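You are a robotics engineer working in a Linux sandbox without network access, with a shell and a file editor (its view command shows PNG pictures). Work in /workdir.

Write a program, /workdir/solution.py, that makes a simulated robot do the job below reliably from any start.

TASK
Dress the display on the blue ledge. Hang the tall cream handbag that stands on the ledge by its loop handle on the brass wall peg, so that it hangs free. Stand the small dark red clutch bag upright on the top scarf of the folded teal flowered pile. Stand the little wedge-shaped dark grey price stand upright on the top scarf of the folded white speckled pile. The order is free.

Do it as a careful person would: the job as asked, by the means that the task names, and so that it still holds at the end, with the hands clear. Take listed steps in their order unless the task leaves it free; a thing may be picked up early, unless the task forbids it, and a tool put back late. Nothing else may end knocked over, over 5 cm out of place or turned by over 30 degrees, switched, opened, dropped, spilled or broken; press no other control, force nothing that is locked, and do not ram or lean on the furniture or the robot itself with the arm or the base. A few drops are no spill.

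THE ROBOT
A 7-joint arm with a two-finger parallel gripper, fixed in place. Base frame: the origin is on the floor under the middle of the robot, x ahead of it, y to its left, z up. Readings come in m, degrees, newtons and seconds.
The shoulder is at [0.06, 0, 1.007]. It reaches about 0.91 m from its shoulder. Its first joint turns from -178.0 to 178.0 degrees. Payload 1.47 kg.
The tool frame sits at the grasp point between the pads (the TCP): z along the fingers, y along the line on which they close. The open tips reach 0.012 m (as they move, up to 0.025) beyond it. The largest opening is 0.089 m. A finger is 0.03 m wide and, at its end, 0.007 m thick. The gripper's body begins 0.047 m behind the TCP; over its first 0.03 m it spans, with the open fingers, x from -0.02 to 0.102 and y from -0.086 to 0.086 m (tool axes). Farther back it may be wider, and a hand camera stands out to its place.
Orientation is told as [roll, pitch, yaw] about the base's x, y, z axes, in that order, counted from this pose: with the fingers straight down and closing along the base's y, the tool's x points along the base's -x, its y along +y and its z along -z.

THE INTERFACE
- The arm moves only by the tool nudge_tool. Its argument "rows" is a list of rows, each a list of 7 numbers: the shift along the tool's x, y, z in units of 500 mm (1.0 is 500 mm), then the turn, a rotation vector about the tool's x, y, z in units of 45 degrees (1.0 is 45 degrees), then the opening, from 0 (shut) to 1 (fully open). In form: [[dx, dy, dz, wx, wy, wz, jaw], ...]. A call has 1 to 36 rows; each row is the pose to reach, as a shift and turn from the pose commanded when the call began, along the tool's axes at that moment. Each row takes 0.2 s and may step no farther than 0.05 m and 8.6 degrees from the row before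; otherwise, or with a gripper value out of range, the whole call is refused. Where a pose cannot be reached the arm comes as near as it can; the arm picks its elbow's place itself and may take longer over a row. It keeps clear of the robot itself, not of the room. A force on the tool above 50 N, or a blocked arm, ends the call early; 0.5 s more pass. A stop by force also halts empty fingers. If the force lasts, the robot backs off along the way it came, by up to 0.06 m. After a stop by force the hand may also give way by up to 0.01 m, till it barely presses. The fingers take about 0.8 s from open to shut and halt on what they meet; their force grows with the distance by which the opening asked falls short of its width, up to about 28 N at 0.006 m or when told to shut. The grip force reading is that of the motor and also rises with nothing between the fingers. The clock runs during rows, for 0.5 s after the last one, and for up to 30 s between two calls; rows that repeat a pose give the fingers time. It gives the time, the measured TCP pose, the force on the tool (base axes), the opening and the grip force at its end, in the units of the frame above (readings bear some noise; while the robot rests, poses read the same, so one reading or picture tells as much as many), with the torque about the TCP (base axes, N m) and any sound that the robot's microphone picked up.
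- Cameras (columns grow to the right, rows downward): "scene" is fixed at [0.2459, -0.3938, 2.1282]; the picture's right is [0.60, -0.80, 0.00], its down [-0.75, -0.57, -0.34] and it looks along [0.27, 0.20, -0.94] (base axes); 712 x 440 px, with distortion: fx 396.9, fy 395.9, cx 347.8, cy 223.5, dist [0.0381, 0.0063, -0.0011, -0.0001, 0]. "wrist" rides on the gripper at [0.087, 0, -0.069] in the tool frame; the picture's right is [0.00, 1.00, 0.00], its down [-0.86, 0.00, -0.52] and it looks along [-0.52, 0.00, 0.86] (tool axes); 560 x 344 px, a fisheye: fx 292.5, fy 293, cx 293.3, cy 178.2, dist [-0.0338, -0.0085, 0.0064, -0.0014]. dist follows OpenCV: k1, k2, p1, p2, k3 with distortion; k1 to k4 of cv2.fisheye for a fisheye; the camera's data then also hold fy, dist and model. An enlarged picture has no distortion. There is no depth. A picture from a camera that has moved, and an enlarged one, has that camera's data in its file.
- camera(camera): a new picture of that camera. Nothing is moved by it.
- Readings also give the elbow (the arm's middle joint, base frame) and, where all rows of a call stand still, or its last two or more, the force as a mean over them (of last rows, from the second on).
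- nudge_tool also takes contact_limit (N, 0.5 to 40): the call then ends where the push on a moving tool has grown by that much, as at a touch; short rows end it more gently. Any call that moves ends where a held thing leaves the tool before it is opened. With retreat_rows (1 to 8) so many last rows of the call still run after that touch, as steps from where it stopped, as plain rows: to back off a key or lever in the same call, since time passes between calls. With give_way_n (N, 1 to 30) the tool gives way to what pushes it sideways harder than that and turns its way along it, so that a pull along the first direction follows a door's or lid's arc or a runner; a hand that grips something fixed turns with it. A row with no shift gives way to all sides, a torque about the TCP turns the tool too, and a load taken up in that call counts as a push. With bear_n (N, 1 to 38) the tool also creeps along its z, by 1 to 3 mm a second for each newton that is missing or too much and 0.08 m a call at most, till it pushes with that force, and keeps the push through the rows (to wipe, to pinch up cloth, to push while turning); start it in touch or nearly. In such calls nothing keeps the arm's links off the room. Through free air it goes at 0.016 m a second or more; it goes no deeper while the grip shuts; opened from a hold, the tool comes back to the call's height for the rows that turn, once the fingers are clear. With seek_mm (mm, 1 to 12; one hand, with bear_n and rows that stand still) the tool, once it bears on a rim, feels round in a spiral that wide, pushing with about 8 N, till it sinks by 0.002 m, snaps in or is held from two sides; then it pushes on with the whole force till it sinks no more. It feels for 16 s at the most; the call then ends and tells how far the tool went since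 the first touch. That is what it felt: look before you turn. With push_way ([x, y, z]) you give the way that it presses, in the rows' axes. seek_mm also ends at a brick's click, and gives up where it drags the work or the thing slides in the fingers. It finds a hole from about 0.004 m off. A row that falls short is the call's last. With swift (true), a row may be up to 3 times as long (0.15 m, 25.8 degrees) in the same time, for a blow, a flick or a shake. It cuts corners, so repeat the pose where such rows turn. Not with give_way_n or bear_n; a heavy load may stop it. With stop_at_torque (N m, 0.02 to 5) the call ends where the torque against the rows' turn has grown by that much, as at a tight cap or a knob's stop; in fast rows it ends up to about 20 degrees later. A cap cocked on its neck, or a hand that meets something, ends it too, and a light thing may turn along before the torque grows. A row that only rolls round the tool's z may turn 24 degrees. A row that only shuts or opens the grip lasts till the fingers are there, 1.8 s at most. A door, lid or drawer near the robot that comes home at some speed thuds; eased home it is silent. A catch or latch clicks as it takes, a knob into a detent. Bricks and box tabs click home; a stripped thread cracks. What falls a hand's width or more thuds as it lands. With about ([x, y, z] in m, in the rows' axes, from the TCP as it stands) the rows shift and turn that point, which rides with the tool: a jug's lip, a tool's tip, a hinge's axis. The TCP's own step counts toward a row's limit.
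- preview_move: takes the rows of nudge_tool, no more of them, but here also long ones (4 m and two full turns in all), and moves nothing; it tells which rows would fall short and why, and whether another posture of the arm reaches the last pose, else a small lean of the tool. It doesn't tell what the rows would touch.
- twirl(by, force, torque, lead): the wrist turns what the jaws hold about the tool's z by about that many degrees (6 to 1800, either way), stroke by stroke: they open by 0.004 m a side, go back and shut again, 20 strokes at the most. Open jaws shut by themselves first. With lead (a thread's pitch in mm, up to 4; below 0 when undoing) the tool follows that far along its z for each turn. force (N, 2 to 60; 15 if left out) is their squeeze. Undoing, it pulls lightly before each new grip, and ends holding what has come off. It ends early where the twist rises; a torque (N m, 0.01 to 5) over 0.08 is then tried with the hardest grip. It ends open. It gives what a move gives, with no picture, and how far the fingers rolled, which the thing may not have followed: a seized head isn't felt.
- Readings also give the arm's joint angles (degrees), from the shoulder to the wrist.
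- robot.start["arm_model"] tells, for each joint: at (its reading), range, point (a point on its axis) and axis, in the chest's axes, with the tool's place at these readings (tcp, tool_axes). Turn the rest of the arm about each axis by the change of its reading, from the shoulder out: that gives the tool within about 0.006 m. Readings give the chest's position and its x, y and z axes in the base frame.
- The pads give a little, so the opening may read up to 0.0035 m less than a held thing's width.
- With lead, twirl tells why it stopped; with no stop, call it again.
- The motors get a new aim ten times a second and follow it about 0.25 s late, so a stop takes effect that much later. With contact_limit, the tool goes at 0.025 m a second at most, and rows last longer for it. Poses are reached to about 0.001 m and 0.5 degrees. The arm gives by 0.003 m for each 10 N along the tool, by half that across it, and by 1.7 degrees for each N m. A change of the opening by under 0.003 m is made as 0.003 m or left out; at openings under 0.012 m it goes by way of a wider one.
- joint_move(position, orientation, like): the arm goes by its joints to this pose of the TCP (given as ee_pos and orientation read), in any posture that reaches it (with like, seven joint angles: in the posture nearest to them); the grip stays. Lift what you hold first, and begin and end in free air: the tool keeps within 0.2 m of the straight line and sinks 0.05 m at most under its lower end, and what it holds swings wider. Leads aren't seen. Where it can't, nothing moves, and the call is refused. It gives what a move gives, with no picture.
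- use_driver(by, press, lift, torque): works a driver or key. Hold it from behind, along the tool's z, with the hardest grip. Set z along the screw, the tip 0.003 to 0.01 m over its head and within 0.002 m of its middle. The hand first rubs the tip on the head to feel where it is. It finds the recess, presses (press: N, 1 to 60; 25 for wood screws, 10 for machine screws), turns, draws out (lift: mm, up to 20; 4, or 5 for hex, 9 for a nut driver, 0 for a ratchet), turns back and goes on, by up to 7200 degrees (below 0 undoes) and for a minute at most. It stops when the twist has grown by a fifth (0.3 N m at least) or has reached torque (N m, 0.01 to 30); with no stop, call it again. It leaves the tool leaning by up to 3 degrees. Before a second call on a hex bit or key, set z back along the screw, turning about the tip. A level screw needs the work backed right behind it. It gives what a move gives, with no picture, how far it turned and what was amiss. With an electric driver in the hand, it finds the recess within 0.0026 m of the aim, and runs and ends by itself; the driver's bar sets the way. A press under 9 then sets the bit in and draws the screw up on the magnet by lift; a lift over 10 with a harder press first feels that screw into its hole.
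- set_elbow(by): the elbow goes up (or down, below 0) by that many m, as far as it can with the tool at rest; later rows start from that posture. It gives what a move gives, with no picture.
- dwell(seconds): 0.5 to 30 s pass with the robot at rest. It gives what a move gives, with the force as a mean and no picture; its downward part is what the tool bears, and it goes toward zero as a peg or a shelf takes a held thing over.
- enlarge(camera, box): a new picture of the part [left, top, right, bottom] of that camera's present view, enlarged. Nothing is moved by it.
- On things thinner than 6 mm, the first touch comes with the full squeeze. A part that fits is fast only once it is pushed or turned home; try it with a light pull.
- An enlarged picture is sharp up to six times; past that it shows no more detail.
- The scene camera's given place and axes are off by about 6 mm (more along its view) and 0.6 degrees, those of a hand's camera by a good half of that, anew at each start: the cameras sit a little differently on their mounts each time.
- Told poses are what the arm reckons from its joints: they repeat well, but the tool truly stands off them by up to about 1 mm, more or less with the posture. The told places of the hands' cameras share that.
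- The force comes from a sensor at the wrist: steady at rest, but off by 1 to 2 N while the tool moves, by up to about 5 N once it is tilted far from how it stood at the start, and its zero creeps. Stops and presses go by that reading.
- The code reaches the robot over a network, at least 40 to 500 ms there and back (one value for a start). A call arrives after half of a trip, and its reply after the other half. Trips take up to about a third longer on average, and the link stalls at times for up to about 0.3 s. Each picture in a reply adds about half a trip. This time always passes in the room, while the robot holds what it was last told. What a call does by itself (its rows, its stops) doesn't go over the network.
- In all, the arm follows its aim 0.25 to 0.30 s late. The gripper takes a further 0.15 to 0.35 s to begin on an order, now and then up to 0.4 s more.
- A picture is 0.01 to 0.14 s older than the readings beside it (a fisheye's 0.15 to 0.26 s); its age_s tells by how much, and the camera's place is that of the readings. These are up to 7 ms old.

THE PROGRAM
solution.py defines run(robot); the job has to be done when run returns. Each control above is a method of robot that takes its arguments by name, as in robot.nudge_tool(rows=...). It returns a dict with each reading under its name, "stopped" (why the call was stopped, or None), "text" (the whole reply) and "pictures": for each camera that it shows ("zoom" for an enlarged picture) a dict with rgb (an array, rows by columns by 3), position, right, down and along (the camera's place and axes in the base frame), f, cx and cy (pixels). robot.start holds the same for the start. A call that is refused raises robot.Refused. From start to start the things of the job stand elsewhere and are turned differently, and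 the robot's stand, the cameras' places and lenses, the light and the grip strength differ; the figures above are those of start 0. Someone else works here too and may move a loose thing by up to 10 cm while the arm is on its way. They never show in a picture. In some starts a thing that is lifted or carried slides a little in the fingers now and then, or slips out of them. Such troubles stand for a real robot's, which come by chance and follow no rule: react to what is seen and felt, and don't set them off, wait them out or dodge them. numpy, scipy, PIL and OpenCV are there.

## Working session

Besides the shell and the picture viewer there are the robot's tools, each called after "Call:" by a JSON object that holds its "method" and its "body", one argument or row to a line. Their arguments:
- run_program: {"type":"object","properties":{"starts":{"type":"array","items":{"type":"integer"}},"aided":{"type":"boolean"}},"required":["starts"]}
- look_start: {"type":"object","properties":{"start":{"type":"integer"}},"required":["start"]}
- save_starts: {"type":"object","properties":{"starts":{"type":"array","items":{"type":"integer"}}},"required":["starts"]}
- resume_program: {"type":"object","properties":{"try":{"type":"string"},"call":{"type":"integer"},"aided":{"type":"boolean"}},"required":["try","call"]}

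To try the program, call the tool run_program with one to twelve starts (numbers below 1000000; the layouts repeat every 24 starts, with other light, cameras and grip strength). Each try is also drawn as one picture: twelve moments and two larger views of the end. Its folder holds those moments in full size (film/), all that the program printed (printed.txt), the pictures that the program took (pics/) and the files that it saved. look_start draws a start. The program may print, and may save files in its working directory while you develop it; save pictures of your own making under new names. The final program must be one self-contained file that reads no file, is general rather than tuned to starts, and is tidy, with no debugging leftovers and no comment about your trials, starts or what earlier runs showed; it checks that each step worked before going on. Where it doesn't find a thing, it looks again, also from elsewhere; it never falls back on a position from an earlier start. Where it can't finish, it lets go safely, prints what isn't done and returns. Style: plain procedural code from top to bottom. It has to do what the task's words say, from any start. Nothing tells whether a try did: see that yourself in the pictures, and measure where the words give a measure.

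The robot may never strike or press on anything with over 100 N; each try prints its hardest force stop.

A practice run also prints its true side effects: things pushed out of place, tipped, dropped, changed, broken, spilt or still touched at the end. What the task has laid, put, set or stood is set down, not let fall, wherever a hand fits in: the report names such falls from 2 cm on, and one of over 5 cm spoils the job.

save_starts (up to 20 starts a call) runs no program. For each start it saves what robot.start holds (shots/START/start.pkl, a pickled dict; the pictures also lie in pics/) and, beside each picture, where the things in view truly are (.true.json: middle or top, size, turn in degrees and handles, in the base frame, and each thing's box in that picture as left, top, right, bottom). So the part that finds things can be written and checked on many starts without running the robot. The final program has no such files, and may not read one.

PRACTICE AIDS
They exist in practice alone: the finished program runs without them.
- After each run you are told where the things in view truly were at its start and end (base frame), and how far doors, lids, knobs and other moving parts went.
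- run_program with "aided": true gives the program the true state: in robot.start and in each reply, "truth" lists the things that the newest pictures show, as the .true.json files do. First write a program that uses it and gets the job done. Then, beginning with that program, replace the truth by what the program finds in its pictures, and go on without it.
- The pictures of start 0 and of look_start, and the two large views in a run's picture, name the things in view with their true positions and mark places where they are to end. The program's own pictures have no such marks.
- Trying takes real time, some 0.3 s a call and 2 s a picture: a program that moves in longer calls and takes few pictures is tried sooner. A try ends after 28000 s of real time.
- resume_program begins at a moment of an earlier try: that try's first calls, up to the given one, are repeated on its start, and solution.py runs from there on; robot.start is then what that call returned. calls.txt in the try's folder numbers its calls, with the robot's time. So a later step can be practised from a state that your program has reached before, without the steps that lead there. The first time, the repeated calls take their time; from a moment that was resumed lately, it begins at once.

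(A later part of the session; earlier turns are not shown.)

View /workdir/runs/036_start119/film.png

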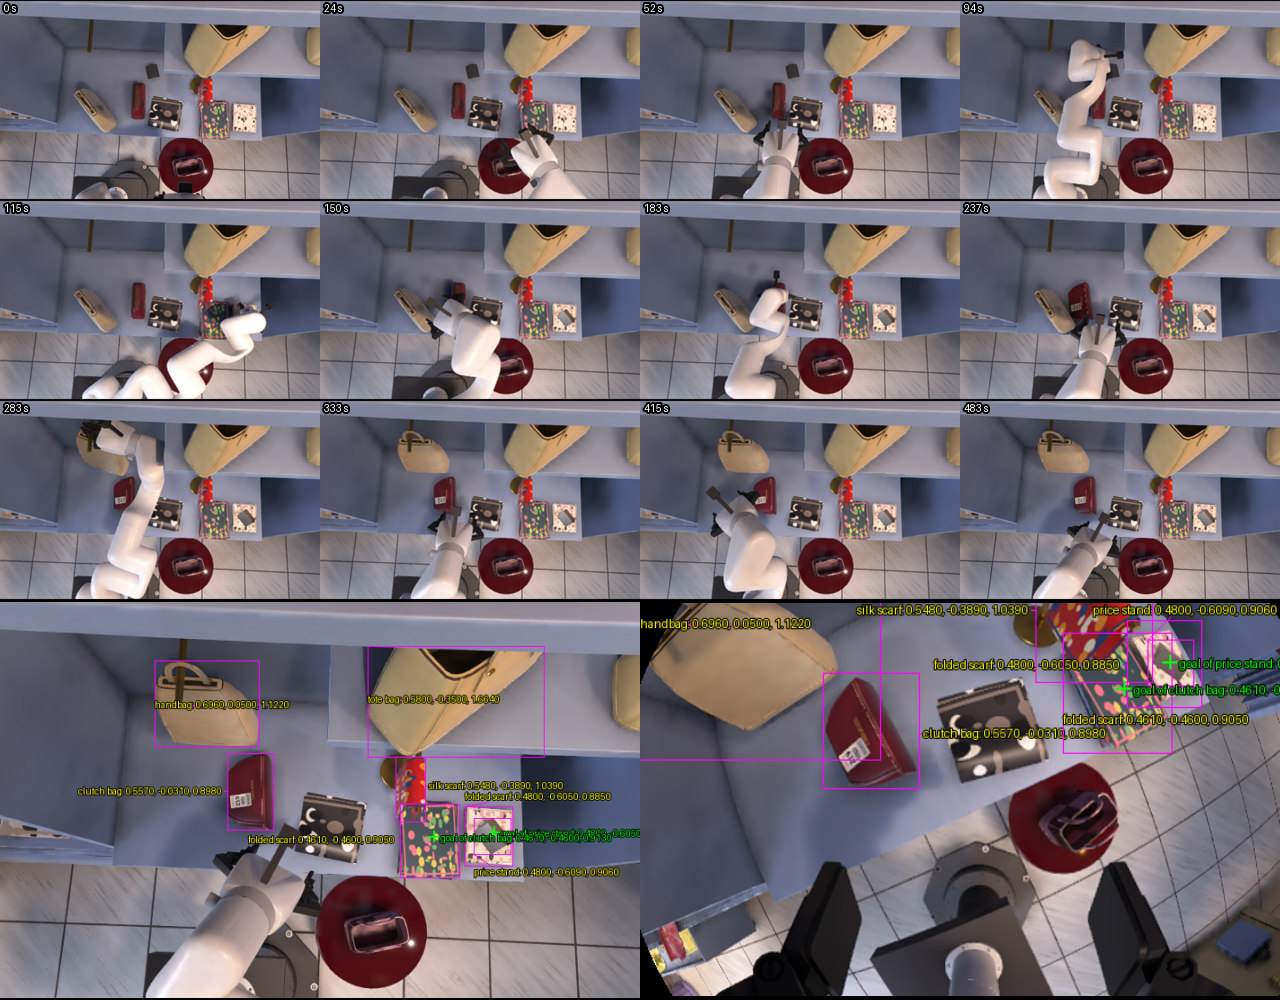

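```bash
cd /workdir && wc -l src/* && cat src/a_model.py src/b_plan.py
```

```text
  290 src/a_model.py
  255 src/b_plan.py
   41 src/c_move.py
  391 src/d_see.py
  350 src/e_job.py
   21 src/x_jm.py
   61 src/x_log.py
   20 src/x_survey.py
   46 src/x_try.py
 1475 total
"""Dress the display: hang the handbag on the peg, stand the clutch bag and the price stand on their piles.

A thing's pose is (x, y, z, yaw, pitch, roll), for the middle of its foot in the base frame. A hand pose
is (x, y, z, heading, lean, tilt): the fingers lean from straight down toward the heading, the camera
rides on their upper side, and tilt takes their closing line out of level. Units are m, rad and N.
"""
from itertools import product

import cv2
import numpy as np
from scipy.spatial.transform import Rotation

DEG = np.pi / 180
FULL_OPENING = 0.089
LEDGE_HEIGHT = 0.87
PEG_RADIUS = 0.007
PEG_LENGTH = 0.17
HANDLE_TOP = 0.355
HANDLE_STRAP = 0.012
PILE_HEIGHT = {"dark scarf": 0.004, "teal": 0.04, "white": 0.02}

# Solid parts as boxes (x0, x1, y0, y1, z0, z1) in each thing's own frame. The ledge's frame lies on its
# front edge with x toward the back wall; the peg's frame lies at its tip with x along it.
BOXES = {
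    "ledge": [(0, 0.43, -0.74, 0.9, -0.5, 0), (0.425, 0.6, -1.3, 0.9, -0.5, 1.2), (0.04, 0.43, 0.232, 0.27, 0, 1.2),
              (0.105, 0.43, -1.3, -0.245, 0.625, 1.2)],
    "dark scarf": [(-0.076, 0.076, -0.076, 0.076, 0, 0.005)],
    "loose folds": [(-0.076, 0.076, -0.076, 0.076, 0, 0.035)],
    "rack": [(-0.04, 0.04, -0.04, 0.04, 0, 0.012), (-0.01, 0.02, -0.01, 0.01, 0, 0.257),
             (-0.145, 0, -0.021, 0.021, 0.082, 0.257)],
    "peg": [(0, PEG_LENGTH, -PEG_RADIUS, PEG_RADIUS, -PEG_RADIUS, PEG_RADIUS)],
    "teal": [(-0.088, 0.088, -0.068, 0.068, 0, 0.04)],
    "white": [(-0.066, 0.066, -0.056, 0.056, 0, 0.02)],
    "handbag": [(-0.095, 0.095, -0.038, 0.038, 0, 0.19), (-0.08, 0.08, -0.024, 0.024, 0.19, 0.27),
                (-0.037, 0.037, -0.004, 0.004, 0.27, HANDLE_TOP)],
    "clutch": [(-0.086, 0.086, -0.033, 0.033, 0, 0.05), (-0.077, 0.077, -0.026, 0.026, 0.05, 0.078),
               (-0.064, 0.064, -0.017, 0.017, 0.078, 0.1)],
    "stand": [(-0.033, 0.033, -0.03, 0.03, 0, 0.012), (-0.033, 0.033, -0.016, 0.016, 0.012, 0.032)],
    "robot": [(-0.15, -0.07, 0.14, 0.22, 0.7, 1.5), (-0.25, 0.03, 0.05, 0.31, 1.5, 1.8), (-0.2, 0.2, -0.2, 0.2, 0, 0.76)],
}

# Balls round the arm's links: (joint that carries it, x, y, z from the shoulder with all joints at zero, radius).
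ARM_BALLS = np.array([
    (1, 0, 0.075, 0.08, 0.055), (1, 0, 0.03, 0.15, 0.06), (2, 0.01, 0, 0.22, 0.055), (2, 0.053, 0.01, 0.293, 0.06),
    (3, 0.053, -0.07, 0.293, 0.055), (3, 0, -0.07, 0.35, 0.055), (3, -0.025, -0.01, 0.405, 0.055),
    (4, -0.025, 0, 0.465, 0.048), (4, -0.025, -0.03, 0.525, 0.045), (4, -0.025, -0.06, 0.58, 0.04),
    (4, -0.025, -0.055, 0.635, 0.048), (5, -0.025, 0.02, 0.635, 0.052), (5, -0.06, 0.01, 0.64, 0.05),
    (5, -0.101, 0, 0.635, 0.05), (5, -0.101, 0, 0.685, 0.046)])

# Balls round the gripper's body and its camera in the tool frame: (x, y, z, radius).
HAND_BALLS = np.array([
    (0, 0, -0.16, 0.052), (0, 0.014, -0.115, 0.037), (0, -0.014, -0.115, 0.037), (0, 0.024, -0.068, 0.029),
    (0, -0.024, -0.068, 0.029), (-0.037, 0, -0.089, 0.024), (-0.037, 0, -0.109, 0.024), (0.058, 0, -0.112, 0.016),
    (0.094, 0, -0.08, 0.024)])

state = {}


# ---------------------------------------------------------------- geometry and kinematics

def spin(axis, angle):
    """Rotation matrices about one unit axis for an array of angles."""
    k = np.array([[0, -axis[2], axis[1]], [axis[2], 0, -axis[0]], [-axis[1], axis[0], 0]], float)
    angle = np.asarray(angle, float)[..., None, None]
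    return np.eye(3) + np.sin(angle) * k + (1 - np.cos(angle)) * (k @ k)


def wrap(angle, period=2 * np.pi):
    return (angle + period / 2) % period - period / 2


def unit(vectors):
    return vectors / (np.linalg.norm(vectors, axis=-1, keepdims=True) + 1e-12)


def thing_axes(pose):
    pose = np.asarray(pose)
    return spin((0, 0, 1), pose[..., 3]) @ spin((0, 1, 0), pose[..., 4]) @ spin((1, 0, 0), pose[..., 5])


def upright(pose):
    return thing_axes(pose)[2, 2] > np.cos(12 * DEG)


def to_base(pose, points):
    return np.asarray(points, float) @ thing_axes(pose).T + pose[:3]


def to_local(pose, points):
    return (np.asarray(points, float) - pose[:3]) @ thing_axes(pose)


def hand_axes(hand):
    hand = np.asarray(hand)
    return spin((0, 0, 1), hand[..., 3]) @ spin((1, 0, 0), hand[..., 5]) @ spin((0, -1, 0), hand[..., 4]) * [1, -1, -1]


def tool_frame(reading):
    axes = Rotation.from_euler("xyz", reading["orientation"], degrees=True).as_matrix() * [-1, 1, -1]
    return np.array(reading["ee_pos"], float), axes


def hand_poses(places, axes, near):
    """Hand poses from places and tool axes, their headings within half a turn of near."""
    angles = Rotation.from_matrix(np.reshape(axes * [1, -1, -1], (-1, 3, 3))).as_euler("ZXY").reshape(np.shape(places))
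    return np.concatenate([places, near + wrap(angles[..., :1] - near), -angles[..., 2:], angles[..., 1:2]], -1)


def hand_now():
    place, axes = tool_frame(state["now"])
    return hand_poses(place, axes, np.arctan2(place[1], place[0]) - joints_now()[6])  # whole turns of the last joint count


def joints_now():
    return np.array(state["now"]["joint angles"], float) * DEG


def shifted(hand, along=0.0, up=0.0):
    """The hand pose moved along the fingers and upward."""
    hand = np.array(hand, float)
    hand[..., :3] += along * hand_axes(hand)[..., 2] + [0, 0, up]
    return hand


def forward(q):
    """For rows of joint angles: each link's rotation and shift, the TCP and the tool's axes."""
    arm = state["arm"]
    turn, shift = np.eye(3)[None], np.zeros((1, 3))
    turns, shifts = [], []
    for j in range(7):
        pivot = turn @ arm["points"][j] + shift
        turn = turn @ spin(arm["axes"][j], q[:, j])
        shift = pivot - turn @ arm["points"][j]
        turns.append(turn)
        shifts.append(shift)
    return np.stack(turns, 1), np.stack(shifts, 1), turn @ arm["tcp"] + shift, turn @ arm["tool"]


def joint_lines(turns, shifts):
    arm = state["arm"]
    return (turns @ arm["points"][:, :, None])[..., 0] + shifts, (turns @ arm["axes"][:, :, None])[..., 0]


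def learn_arm(start):
    """Keep the arm's model in the base frame, with all joints at zero."""
    model, origin, chest = start["arm_model"], np.array(start["chest position"]), np.array(start["chest axes"])
    axes = np.array(model["axis"]) @ chest
    state["arm"] = {"points": np.array(model["point"]) @ chest + origin, "tcp": np.array(model["tcp"]) @ chest + origin,
                    "axes": axes / np.linalg.norm(axes, axis=1, keepdims=True),
                    "tool": Rotation.from_matrix((np.array(model["tool_axes"]) @ chest).T).as_matrix()}
    turns, shifts, tcp, tool = forward(-DEG * np.array([model["at"]]))
    points, axes = joint_lines(turns, shifts)
    limits = np.array(model["range"]) * DEG
    limits[3], limits[5] = (23 * DEG, 160 * DEG), (-70 * DEG, 160 * DEG)  # stretched out, or folded onto itself
    state["arm"] = {"points": points[0], "axes": axes[0], "tcp": tcp[0], "tool": tool[0], "limits": limits}


def follow(q, hands, rounds=2):
    """Joint angles along paths of hand poses (paths, steps, 6), by least joint motion, and how far each step misses."""
    axes = hand_axes(hands)
    q = np.broadcast_to(q, (len(hands), 7))
    track, misses = [], []
    for k in range(hands.shape[1]):
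        for _ in range(rounds):
            turns, shifts, tcp, tool = forward(q)
            points, lines = joint_lines(turns, shifts)
            turn = axes[:, k] @ tool.transpose(0, 2, 1)
            error = np.c_[hands[:, k, :3] - tcp, 0.15 * (turn[:, [2, 0, 1], [1, 2, 0]] - turn[:, [1, 2, 0], [2, 0, 1]])]
            rates = np.concatenate([np.cross(lines, tcp[:, None] - points), 0.3 * lines], 2)
            step = (rates @ np.linalg.solve(rates.transpose(0, 2, 1) @ rates + 3e-5 * np.eye(6), error[..., None]))[..., 0]
            q = q + step / np.maximum(1, np.abs(step).max(1, keepdims=True) / 0.4)
        track.append(q)
        misses.append(np.linalg.norm(error, axis=1))
    return np.stack(track, 1), np.stack(misses, 1)


# ---------------------------------------------------------------- clearance and routes

def tip_reach(opening):
    """How far the finger tips stand beyond the TCP: they swing on cranks."""
    return np.sqrt(0.055 ** 2 - (opening / 2 - 0.009) ** 2) - 0.03


def tool_balls(opening, load=None):
    """Balls (x, y, z, radius, wanted clearance) in the tool frame round the hand and a load (name, its pose, hand pose)."""
    y, z = opening / 2, tip_reach(opening)
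    finger = [(x, y + 0.004, z - 0.005, 0.005, 0.008) for x in (-0.01, 0.01)]
    finger += [(x, y + 0.008, z - 0.022, 0.009, 0.008) for x in (-0.007, 0.007)]
    finger += [(0, y + 0.008, z - 0.042, 0.015, 0.01), (0, 0.04 + 0.75 * y, -0.062, 0.018, 0.012)]
    balls = [np.c_[HAND_BALLS, np.full(len(HAND_BALLS), 0.016)], finger, np.array(finger) * [1, -1, 1, 1, 1]]
    if load:
        name, pose, hand = load
        rim = (to_base(pose, rim_points(name)) - hand[:3]) @ hand_axes(hand)
        balls.append(np.c_[rim, np.tile((0, 0.02), (len(rim), 1))])
    return np.vstack(balls)


def rim_points(name):
    """Points along the edges of a thing's boxes."""
    rims = []
    for box in np.reshape(BOXES[name], (-1, 3, 2)):
        counts = np.ceil((box[:, 1] - box[:, 0]) / 0.045).astype(int) + 1
        points = np.stack(np.meshgrid(*[np.linspace(*side, n) for side, n in zip(box, counts)]), -1).reshape(-1, 3)
        rims.append(points[((points == box[:, 0]) | (points == box[:, 1])).sum(1) >= 2])
    return np.vstack(rims)


def ball_centres(q, balls):
    """For rows of joint angles: where the arm's balls and the tool's balls are."""
    turns, shifts, tcp, tool = forward(q)
    link = ARM_BALLS[:, 0].astype(int)
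    on_arm = (turns[:, link] @ (ARM_BALLS[:, 1:4] + state["arm"]["points"][0])[:, :, None])[..., 0] + shifts[:, link]
    return np.concatenate([on_arm, balls[:, :3] @ tool.transpose(0, 2, 1) + tcp[:, None]], 1)


def distances(points, things):
    """How far points lie from the nearest thing; below zero inside it."""
    flat = np.ascontiguousarray(points.reshape(-1, 3).T, np.float32)
    nearest = np.ones(flat.shape[1], np.float32)
    for name, pose in things.items():
        local = np.float32(thing_axes(pose).T) @ (flat - np.float32(pose[:3, None]))
        for box in BOXES[name]:
            a, b, c = [np.abs(v - (lo + hi) / 2) - (hi - lo) / 2 for v, lo, hi in zip(local, box[::2], box[1::2])]
            outside = np.sqrt(np.maximum(a, 0) ** 2 + np.maximum(b, 0) ** 2 + np.maximum(c, 0) ** 2)
            np.minimum(nearest, outside + np.minimum(np.maximum(np.maximum(a, b), c), 0), out=nearest)
    return nearest.reshape(points.shape[:-1])


def room_left(q, balls, things):
    """For rows of joint angles: the least clearance as a share of the wanted one, the joints' limits included."""
    limits = state["arm"]["limits"]
    radius, wanted = np.r_[ARM_BALLS[:, 4], balls[:, 3]], np.r_[np.full(len(ARM_BALLS), 0.03), balls[:, 4]]
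    slack = np.minimum(q - limits[:, 0], limits[:, 1] - q).min(1) / (22 * DEG)
    return np.minimum(((distances(ball_centres(q, balls), things) - radius) / wanted).min(1), slack)


def judge(q, hands, balls, things, started=False):
    """Cost of each path of hand poses, whether it is clear and in reach, and the joint angles at its end.

    A path that has started in a tight spot only has to get no tighter."""
    track, misses = follow(q, hands)
    room = room_left(track.reshape(-1, 7), balls, things).reshape(misses.shape)
    room = np.minimum(room, 1.5 - misses / 0.006)
    tight = np.maximum(1.2 - room, 0)
    cost = 2 * (tight ** 2).mean(1) + tight.max(1) + 0.1 * np.linalg.norm(np.diff(track, axis=1), axis=2).sum(1)
    clear = room.min(1) > (np.minimum(0.3, room[:, 0] - 0.05) if started else 0.3)
    return cost + 5 * ~clear, clear, track[:, -1]


def line(a, b, steps):
    a, b = np.broadcast_arrays(np.atleast_2d(a), np.atleast_2d(b))
    return a[:, None] + (b - a)[:, None] * np.linspace(0, 1, steps)[:, None]


def without(things, *names):
    return {name: pose for name, pose in things.items() if name not in names}


def route(q, a, b, balls, things, load=None):
    """A clear curved path from hand pose a to b and the joint angles at its end, or None.

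    A load stays upright, low and over the ledge as far as the room allows."""
    span = max(np.linalg.norm(b[:3] - a[:3]), 0.25 * np.abs(b[3:] - a[3:]).max())
    steps, least = (int(np.clip(span / 0.013, 12, 44)), 16) if load else (int(np.clip(span / 0.02, 12, 28)), 3)

    def bent(bends, count):
        waves = np.sin(np.pi * np.outer(np.linspace(0, 1, count), np.arange(1, 5)))
        return line(a, b, count) + waves @ bends

    def rate(paths):
        cost, clear, ends = judge(q, paths, balls, things, True)
        cost = cost + np.linalg.norm(np.diff(paths[..., :3], axis=1), axis=2).sum(1)
        if load:
            foot = to_local(things["ledge"], paths[..., :3] + load[1][:3] - load[2][:3])
            cost = cost + 6 * foot[..., 2].mean(1) + 25 * np.maximum(0.06 - foot[..., 0], 0).mean(1)
        return cost, clear, ends

    spread = np.outer([1, 0.5, 0.3, 0.15], [0.07, 0.07, 0.04 if load else 0.07, 0.5, 0 if load else 0.25, 0])
    spread = spread * np.clip(span / 0.3, 0.4, 1)
    elite = np.zeros((1, 4, 6))
    for generation in range(least + 10):
        if not 0 < generation < least:
            cost, clear, ends = rate(bent(elite[:1], 3 * steps))
            if clear[0] and (generation or cost[0] < 0.6 + 1.5 * span):
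                return bent(elite[:1], 3 * steps)[0], ends[0]
        bends = np.concatenate([elite, elite.mean(0) + spread * state["dice"].standard_normal((80, 4, 6))])
        elite = bends[np.argsort(rate(bent(bends, steps))[0])[:10]]
        spread = 0.6 * spread + 0.4 * elite.std(0)
    return None


# ---------------------------------------------------------------- grasps and goals

APPROACH_OPENING = {"stand": 0.084, "clutch": 0.076, "handbag": 0.05}
GRIP_WIDTH = {"stand": 0.066, "clutch": 0.03, "handbag": 0.008}
HELD_OPENING = {"stand": (0.05, 0.073), "clutch": (0.012, 0.05), "handbag": (0.003, 0.02)}
RETREAT = {"stand": (-0.04, 0.06), "clutch": (-0.04, 0.06), "handbag": (-0.08, 0.02)}
SUPPORT = {"stand": "white", "clutch": "teal", "handbag": "peg"}
SQUARE = {"stand": np.pi / 2, "clutch": 0, "handbag": 0}
HANDY_HEADING = {"stand": -15 * DEG, "clutch": 0, "handbag": 65 * DEG}
BASE_EDGE = {"stand": 0.03, "clutch": 0.031, "handbag": 0.034}
SAG = {"stand": 0.01, "clutch": 0.025, "handbag": 0}
LIFT = {name: 0.022 + sag for name, sag in SAG.items()}
PEG_ENTRY = 0.03
PEG_DEPTH = 0.065
THREAD_DROP = 0.044
HANGING = PEG_RADIUS + HANDLE_STRAP - HANDLE_TOP


def grasp_choices(name):
    """Rows of (turn off the thing's x, lean, the TCP's place ahead and up, the way in from back and above, cost)."""
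    reach, rows = tip_reach(GRIP_WIDTH[name]), []
    if name == "stand":  # by its two triangular ends, the tips just clear of what it stands on
        for side, off, lean, rise, way in product((-90, 90), (0, -7, 7), (8, 14, 20, 30, 40, 50, 60), (0, 0.006),
                                                  ((0.06, 0.02), (0.01, 0.07))):
            sin, cos = np.sin(lean * DEG), np.cos(lean * DEG)
            rows.append((side + off, lean, (0.01 - reach) * sin, 0.0045 + rise + 0.015 * sin + reach * cos, *way,
                         abs(off) / 7 + abs(lean - 30) / 100 + 80 * rise))
    elif name == "clutch":  # high on its flanks, beside the price tag that hangs toward its -x
        for side, off, lean, way in product((0, 180), (0, -12, 12), (0, 7, 14, 21, 28, 36), ((0.05, 0.035), (0, 0.07))):
            ahead = -0.011 - reach * np.sin(lean * DEG) if side else 0.011
            rows.append((side + off, lean, ahead, 0.094, *way, abs(off) / 10 + abs(lean - 16) / 40 + side / 600))
    else:  # by the crown of its handle, flat between the pads
        for side, off, lean, way in product((0, 180), (0, -15, 15, -28, 28), (65, 75, 85, 95),
                                            ((0.08, 0.015), (0.05, 0.045), (0.02, 0.06))):
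            rows.append((side + off, lean, -0.006 * np.sin(lean * DEG), HANDLE_TOP - 0.004 + 0.006 * np.cos(lean * DEG), *way,
                         abs(off) / 20 + abs(lean - 85) / 100 + 2 * way[1]))
    return np.array(rows) * [DEG, DEG, 1, 1, 1, 1, 1]


def grasp_pose(foot, heading, choice):
    """The hand pose that holds a thing standing at some place."""
    _, lean, ahead, up, *_ = choice
    heading = state["things"]["ledge"][3] + wrap(heading - state["things"]["ledge"][3])
    return np.array([foot[0] + ahead * np.cos(heading), foot[1] + ahead * np.sin(heading), foot[2] + up, heading, lean, 0])


def goal_choices(name):
    """Rows of (x, y, z of the thing's foot at its goal, the hand's heading, cost)."""
    support, facing = state["things"][SUPPORT[name]].copy(), state["things"]["ledge"][3]
    support[3] = facing + wrap(support[3] - facing, np.pi)
    if name == "handbag":
        rows = [(PEG_DEPTH, 0, HANGING, 90 - off, (off / 30) ** 2) for off in (12, 18, 24, 30, 36, 42)]
    elif name == "clutch":
        rows = [(off, off, PILE_HEIGHT["teal"], turn, abs(turn) / 25 - 60 * off) for off in (0, -0.009) for turn in (0, -10, -25, -90)]
    else:
        rows = [(0, 0, PILE_HEIGHT["white"], turn, abs(turn + 50) / 200) for turn in (-20, -35, -50, -65, -80)]
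    return np.array([(*to_base(support, row[:3]), support[3] + row[3] * DEG, row[4]) for row in rows])


def spare_choices(name):
    """Like goal_choices, for free spots on the ledge where a thing can be taken anew or is out of the way."""
    things = state["things"]
    spots = state["dice"].uniform((0.09, -0.2, 0, -35 * DEG), (0.31, 0.13, 0, 35 * DEG), (300, 4))
    places, headings = to_base(things["ledge"], spots[:, :3]), things["ledge"][3] + HANDY_HEADING[name] + spots[:, 3]
    others = np.array([things[other][:2] for other in SUPPORT if other != name and other in things] + [(0, 0)])
    apart = np.linalg.norm(places[:, None, :2] - others, axis=2).min(1)
    costs = 25 * np.maximum(0.26 - apart, 0) + np.abs(spots[:, 3]) + 3 * np.linalg.norm(places - things[name][:3], axis=1)
    return np.c_[places, headings, costs][np.argsort(costs)[:60:5]]


def goal_pose(name, goal):
    return np.array([*goal[:3], goal[3] + SQUARE[name], 0, 0])


def set_down_poses(name, goal, choice):
    """Hand poses before, over and at a goal, and after letting go."""
    at = grasp_pose(goal, goal[3], choice)
    if not on_peg(name, goal):
        return np.array([shifted(at, up=LIFT[name])] * 2 + [at, shifted(at, *RETREAT[name])])
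    over = shifted(at, up=THREAD_DROP - HANDLE_STRAP - PEG_RADIUS)
    at = shifted(at, up=0.018)  # the fingers reach below the strap and meet the peg first
    before = over - np.r_[spin((0, 0, 1), state["things"]["peg"][3]) @ [PEG_DEPTH + PEG_ENTRY, 0, 0], 0, 0, 0]
    return np.array([before, over, at, shifted(at, *RETREAT[name])])


def on_peg(name, goal):
    return name == "handbag" and goal[2] > LEDGE_HEIGHT + 0.03


def home_pose():
    """A hand pose in the free air before the ledge, and three postures for it: elbow up, to the left, to the right."""
    heading = state["things"]["ledge"][3] - 25 * DEG
    hand = np.array([*(state["arm"]["points"][0] + [0.33 * np.cos(heading), 0.33 * np.sin(heading), 0.3]), heading, 30 * DEG, 0])
    seeds = DEG * np.array([(0, -30, 0, 95, 0, 85, 0), (-45, -45, 30, 95, 20, 85, 0), (45, -45, -30, 95, -20, 85, 0)])
    seeds[:, 0] += heading
    return hand, follow(seeds, np.tile(hand, (3, 4, 1)), 4)[0][:, -1]


def plan(name, goals):
    """The best way to take a thing and bring it to one of some goals, from the home pose, or None."""
    things, pose, (hand, postures) = state["things"], state["things"][name], state["home"]
    others, opening = without(things, name), APPROACH_OPENING[name]
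    choices = np.repeat(grasp_choices(name), len(postures), 0)
    posture = np.arange(len(choices)) % len(postures)
    grasps = np.array([grasp_pose(pose, pose[3] + choice[0], choice) for choice in choices])
    befores = np.array([shifted(grasp, -choice[4], choice[5]) for grasp, choice in zip(grasps, choices)])
    q = follow(postures[posture], line(hand, befores, 16))[0][:, -1]
    costs, clear, q = judge(q, line(befores, grasps, 5), tool_balls(opening), others)
    costs += choices[:, 6] + 0.2 * (posture > 0)
    options = []
    for i in [i for i in np.argsort(costs) if clear[i]][:40]:
        poses = np.array([set_down_poses(name, goal, choices[i]) for goal in goals])
        q_goal = follow(q[i], line(grasps[i], poses[:, 0], 16))[0][:, -1]
        ending = np.concatenate([line(poses[:, k], poses[:, k + 1], 4) for k in range(3)], 1)
        cost, fits, _ = judge(q_goal, ending, tool_balls(min(GRIP_WIDTH[name] + 0.03, FULL_OPENING)), others)
        options += [(costs[i] + cost[k] + goals[k, 4], i, k) for k in np.flatnonzero(fits)]
    tried = set()
    for cost, i, k in sorted(options):
        if (posture[i], choices[i, 0]) in tried or len(tried) == 4:
            continue
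        tried.add((posture[i], choices[i, 0]))
        there = route(postures[posture[i]], hand, befores[i], tool_balls(opening), things)
        if there is None:
            continue
        _, fits, q_grasp = judge(there[1], line(befores[i], grasps[i], 5), tool_balls(opening), others)
        load = (name, held_pose(name, pose, choices[i, 0]), grasps[i])
        target = set_down_poses(name, goals[k], choices[i])[0]
        if fits[0] and any(carry_route(q_grasp[0], shifted(grasps[i], up=LIFT[name]), target, load) for _ in range(2)):
            return {"name": name, "posture": posture[i], "path": there[0], "choice": choices[i], "goal": goals[k], "cost": cost}
    return None


def shift_grips(name):
    """Holds on a bag that has fallen toward its -y, or on the price stand for towing, in the thing's own frame.

    Rows of (the point held, heading, lean at first, tilt, lean at last, opening, cost)."""
    rows = []
    if name == "stand":  # astride its ridge, the tips on both slopes
        for side, lean, back in product((1, -1), (10, 20, 30, 40, 50, 60), (0.004, 0.016)):
            sin, cos = np.sin(lean * DEG), np.cos(lean * DEG)
            rows.append((side * (0.013 * (cos - sin) - back), 0, 0.016 + 0.013 * (cos + sin), 90 - 90 * side, lean, 0, lean, 0.03,
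                         abs(lean - 30) / 60 + 20 * back))
    elif name == "handbag":  # by one leg of its handle, or by both
        for leg, flip, first in product((-1, 0, 1), (1, -1), (-90, -70, -50, 45, 60, 75, 90, 105, 120, 135)):
            for last in np.sign(first) * np.array((50, 70, 90) if leg else (-45, -20, 20, 45, 70)):
                rows.append((0.027 * leg, 0, 0.309, -90 * flip, first * flip, 11 * leg * flip, last * flip,
                             0.044 if leg else FULL_OPENING, abs(abs(first) - 90) / 60 + abs(last - first) / 90))
    return np.reshape(rows, (-1, 9)) * [1, 1, 1, DEG, DEG, DEG, DEG, 1, 1]


def shift_path(name, grip, ends):
    """Poses of a thing and of the hand as it is raised about the edge of its base and slid by ends (shifts in x, y and yaw)."""
    pose, edge = state["things"][name], np.array([0, -BASE_EDGE[name], 0])
    share = np.linspace(0, 1, 13)
    poses = pose * np.c_[np.ones((13, 4)), 1 - share, 1 - share] + ends[:, None] * np.clip(1.5 * share - 0.3, 0, 1)[:, None]
    poses[..., :3] += thing_axes(pose) @ edge - thing_axes(poses) @ edge
    poses[..., 2] += 0 if upright(pose) else 0.012 * np.clip(5 * share - 4, 0, 1)
    own = np.tile(grip[:6], (13, 1))
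    own[:, 4] += (grip[6] - grip[4]) * np.minimum(share / 0.6, 1)
    places = (thing_axes(poses) @ shifted(own, -0.012)[:, :3, None])[..., 0] + poses[..., :3]
    hands = hand_poses(places, thing_axes(poses) @ hand_axes(own), state["things"]["ledge"][3])
    hands[..., 3:] = np.unwrap(hands[..., 3:], axis=1)
    return poses, hands


def plan_shift(name):
    """The best way to bring a thing upright to where it can be picked up, without lifting it, or None."""
    things, (hand, postures) = state["things"], state["home"]
    others, options = without(things, name), []
    for grip in shift_grips(name):
        grasp = shift_path(name, grip, np.zeros((1, 6)))[1][0, 0]
        before = shifted(grasp, -0.06)
        q = follow(postures, np.repeat(line(hand, before, 12), len(postures), 0))[0][:, -1]
        cost, clear, q = judge(q, np.repeat(line(before, grasp, 4), len(postures), 0), tool_balls(grip[7]), others)
        options += [(cost[k] + grip[8] + 0.2 * (k > 0), k, grip, q[k]) for k in np.flatnonzero(clear)]
    ways, span = [], (0.14, 0.14, 0, 0.8, 0, 0) if name == "stand" else (0.2, 0.2, 0, 2, 0, 0)
    for cost, posture, grip, q in sorted(options, key=lambda option: option[0]):
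        if len(ways) > 200:
            break
        ends = state["dice"].uniform(-1, 1, (100, 6)) * span * np.linspace(0, 1, 100)[:, None] ** 0.7
        poses, hands = shift_path(name, grip, ends)
        leaving = line(hands[:, -1], shifted(hands[:, -1], -0.06), 3)
        costs, clear, _ = judge(q, np.concatenate([hands, leaving], 1), tool_balls(grip[7]), others, True)
        points = rim_points(name) @ thing_axes(poses).swapaxes(2, 3) + poses[..., None, :3]
        gaps = distances(points, dict(others, ledge=things["ledge"] - [0, 0, 0.1, 0, 0, 0])).min(2)
        inside = to_local(things["ledge"], points[:, -1])[..., 0].min(1)
        clear &= (gaps.min(1) > np.minimum(0.008, gaps[:, 0] - 0.004)) & (inside > 0.01)
        awkward = np.abs(wrap(poses[:, -1, 3] - SQUARE[name] - HANDY_HEADING[name] - things["ledge"][3], np.pi))
        costs += cost + awkward + 20 * np.maximum(0.07 - gaps[:, -1], 0) + np.linalg.norm(ends * [6, 6, 0, 1, 0, 0], axis=1)
        ways += [(costs[k], posture, grip, poses[k, -1], hands[k]) for k in np.flatnonzero(clear)]
    ways.sort(key=lambda way: way[0])
    fallback = None
    for cost, posture, grip, pose, hands in ways[:1] + ways[3:200:20]:
        there = route(postures[posture], hand, shifted(hands[0], -0.06), tool_balls(grip[7]), things)
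        if there:
            way = {"name": name, "posture": posture, "path": there[0], "opening": grip[7], "hands": hands, "cost": cost,
                   "goal": np.r_[pose[:2], LEDGE_HEIGHT, pose[3] - SQUARE[name]]}
            if frees(way, [name], all):
                return way
            fallback = fallback or way
    return None if upright(things[name]) else fallback


def held_pose(name, pose, turn):
    """A thing's pose once the closing fingers have turned it square to themselves."""
    return pose + [0, 0, 0, wrap(turn - SQUARE[name], np.pi), 0, 0]


def carry_route(q, hand, target, load):
    """A route for a load. It keeps well above the scarves: the least touch drags them along, and the load may sag in the grip."""
    things = without(state["things"], load[0])
    things.update({pile: things[pile] + [0, 0, SAG[load[0]], 0, 0, 0] for pile in ("teal", "white") if pile in things})
    if "dark scarf" in things:
        things["loose folds"] = things["dark scarf"]
    return route(q, hand, target, tool_balls(GRIP_WIDTH[load[0]], load), things, load)


def frees(way, names, test):
    """Whether any or all (the test) of some things can be brought to their goals once a planned move is made."""
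    things = state["things"]
    state["things"] = dict(things, **{way["name"]: goal_pose(way["name"], way["goal"])})
    result = test(plan(name, goal_choices(name)) for name in names)
    state["things"] = things
    return result


def next_move(todo):
    """What to do next: raise a fallen thing, or bring one to its goal, or else make room. None if nothing helps.

    The hanging handbag must block no other thing."""
    things = state["things"]
    fallen = [name for name in todo if not upright(things[name])]
    for name in fallen:
        way = plan_shift(name)
        if way:
            return way
    todo = [name for name in todo if name not in fallen]
    small, last_resort = [name for name in todo if name != "handbag"], None
    for name in todo:
        way = plan(name, goal_choices(name))
        if way and (name in small or frees(way, small, all)):
            return way
    way = "stand" in todo and things["stand"][2] < LEDGE_HEIGHT + 0.002 and plan_shift("stand")
    if way:
        return way
    for name in todo[::-1] * 2:
        way = plan(name, spare_choices(name))
        if way and frees(way, small or todo, any):
            return way
        last_resort = last_resort or way
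    state["dead ends"] += 1
    if state["dead ends"] < 3:
        return last_resort
    return "handbag" in todo and plan("handbag", goal_choices("handbag"))
```

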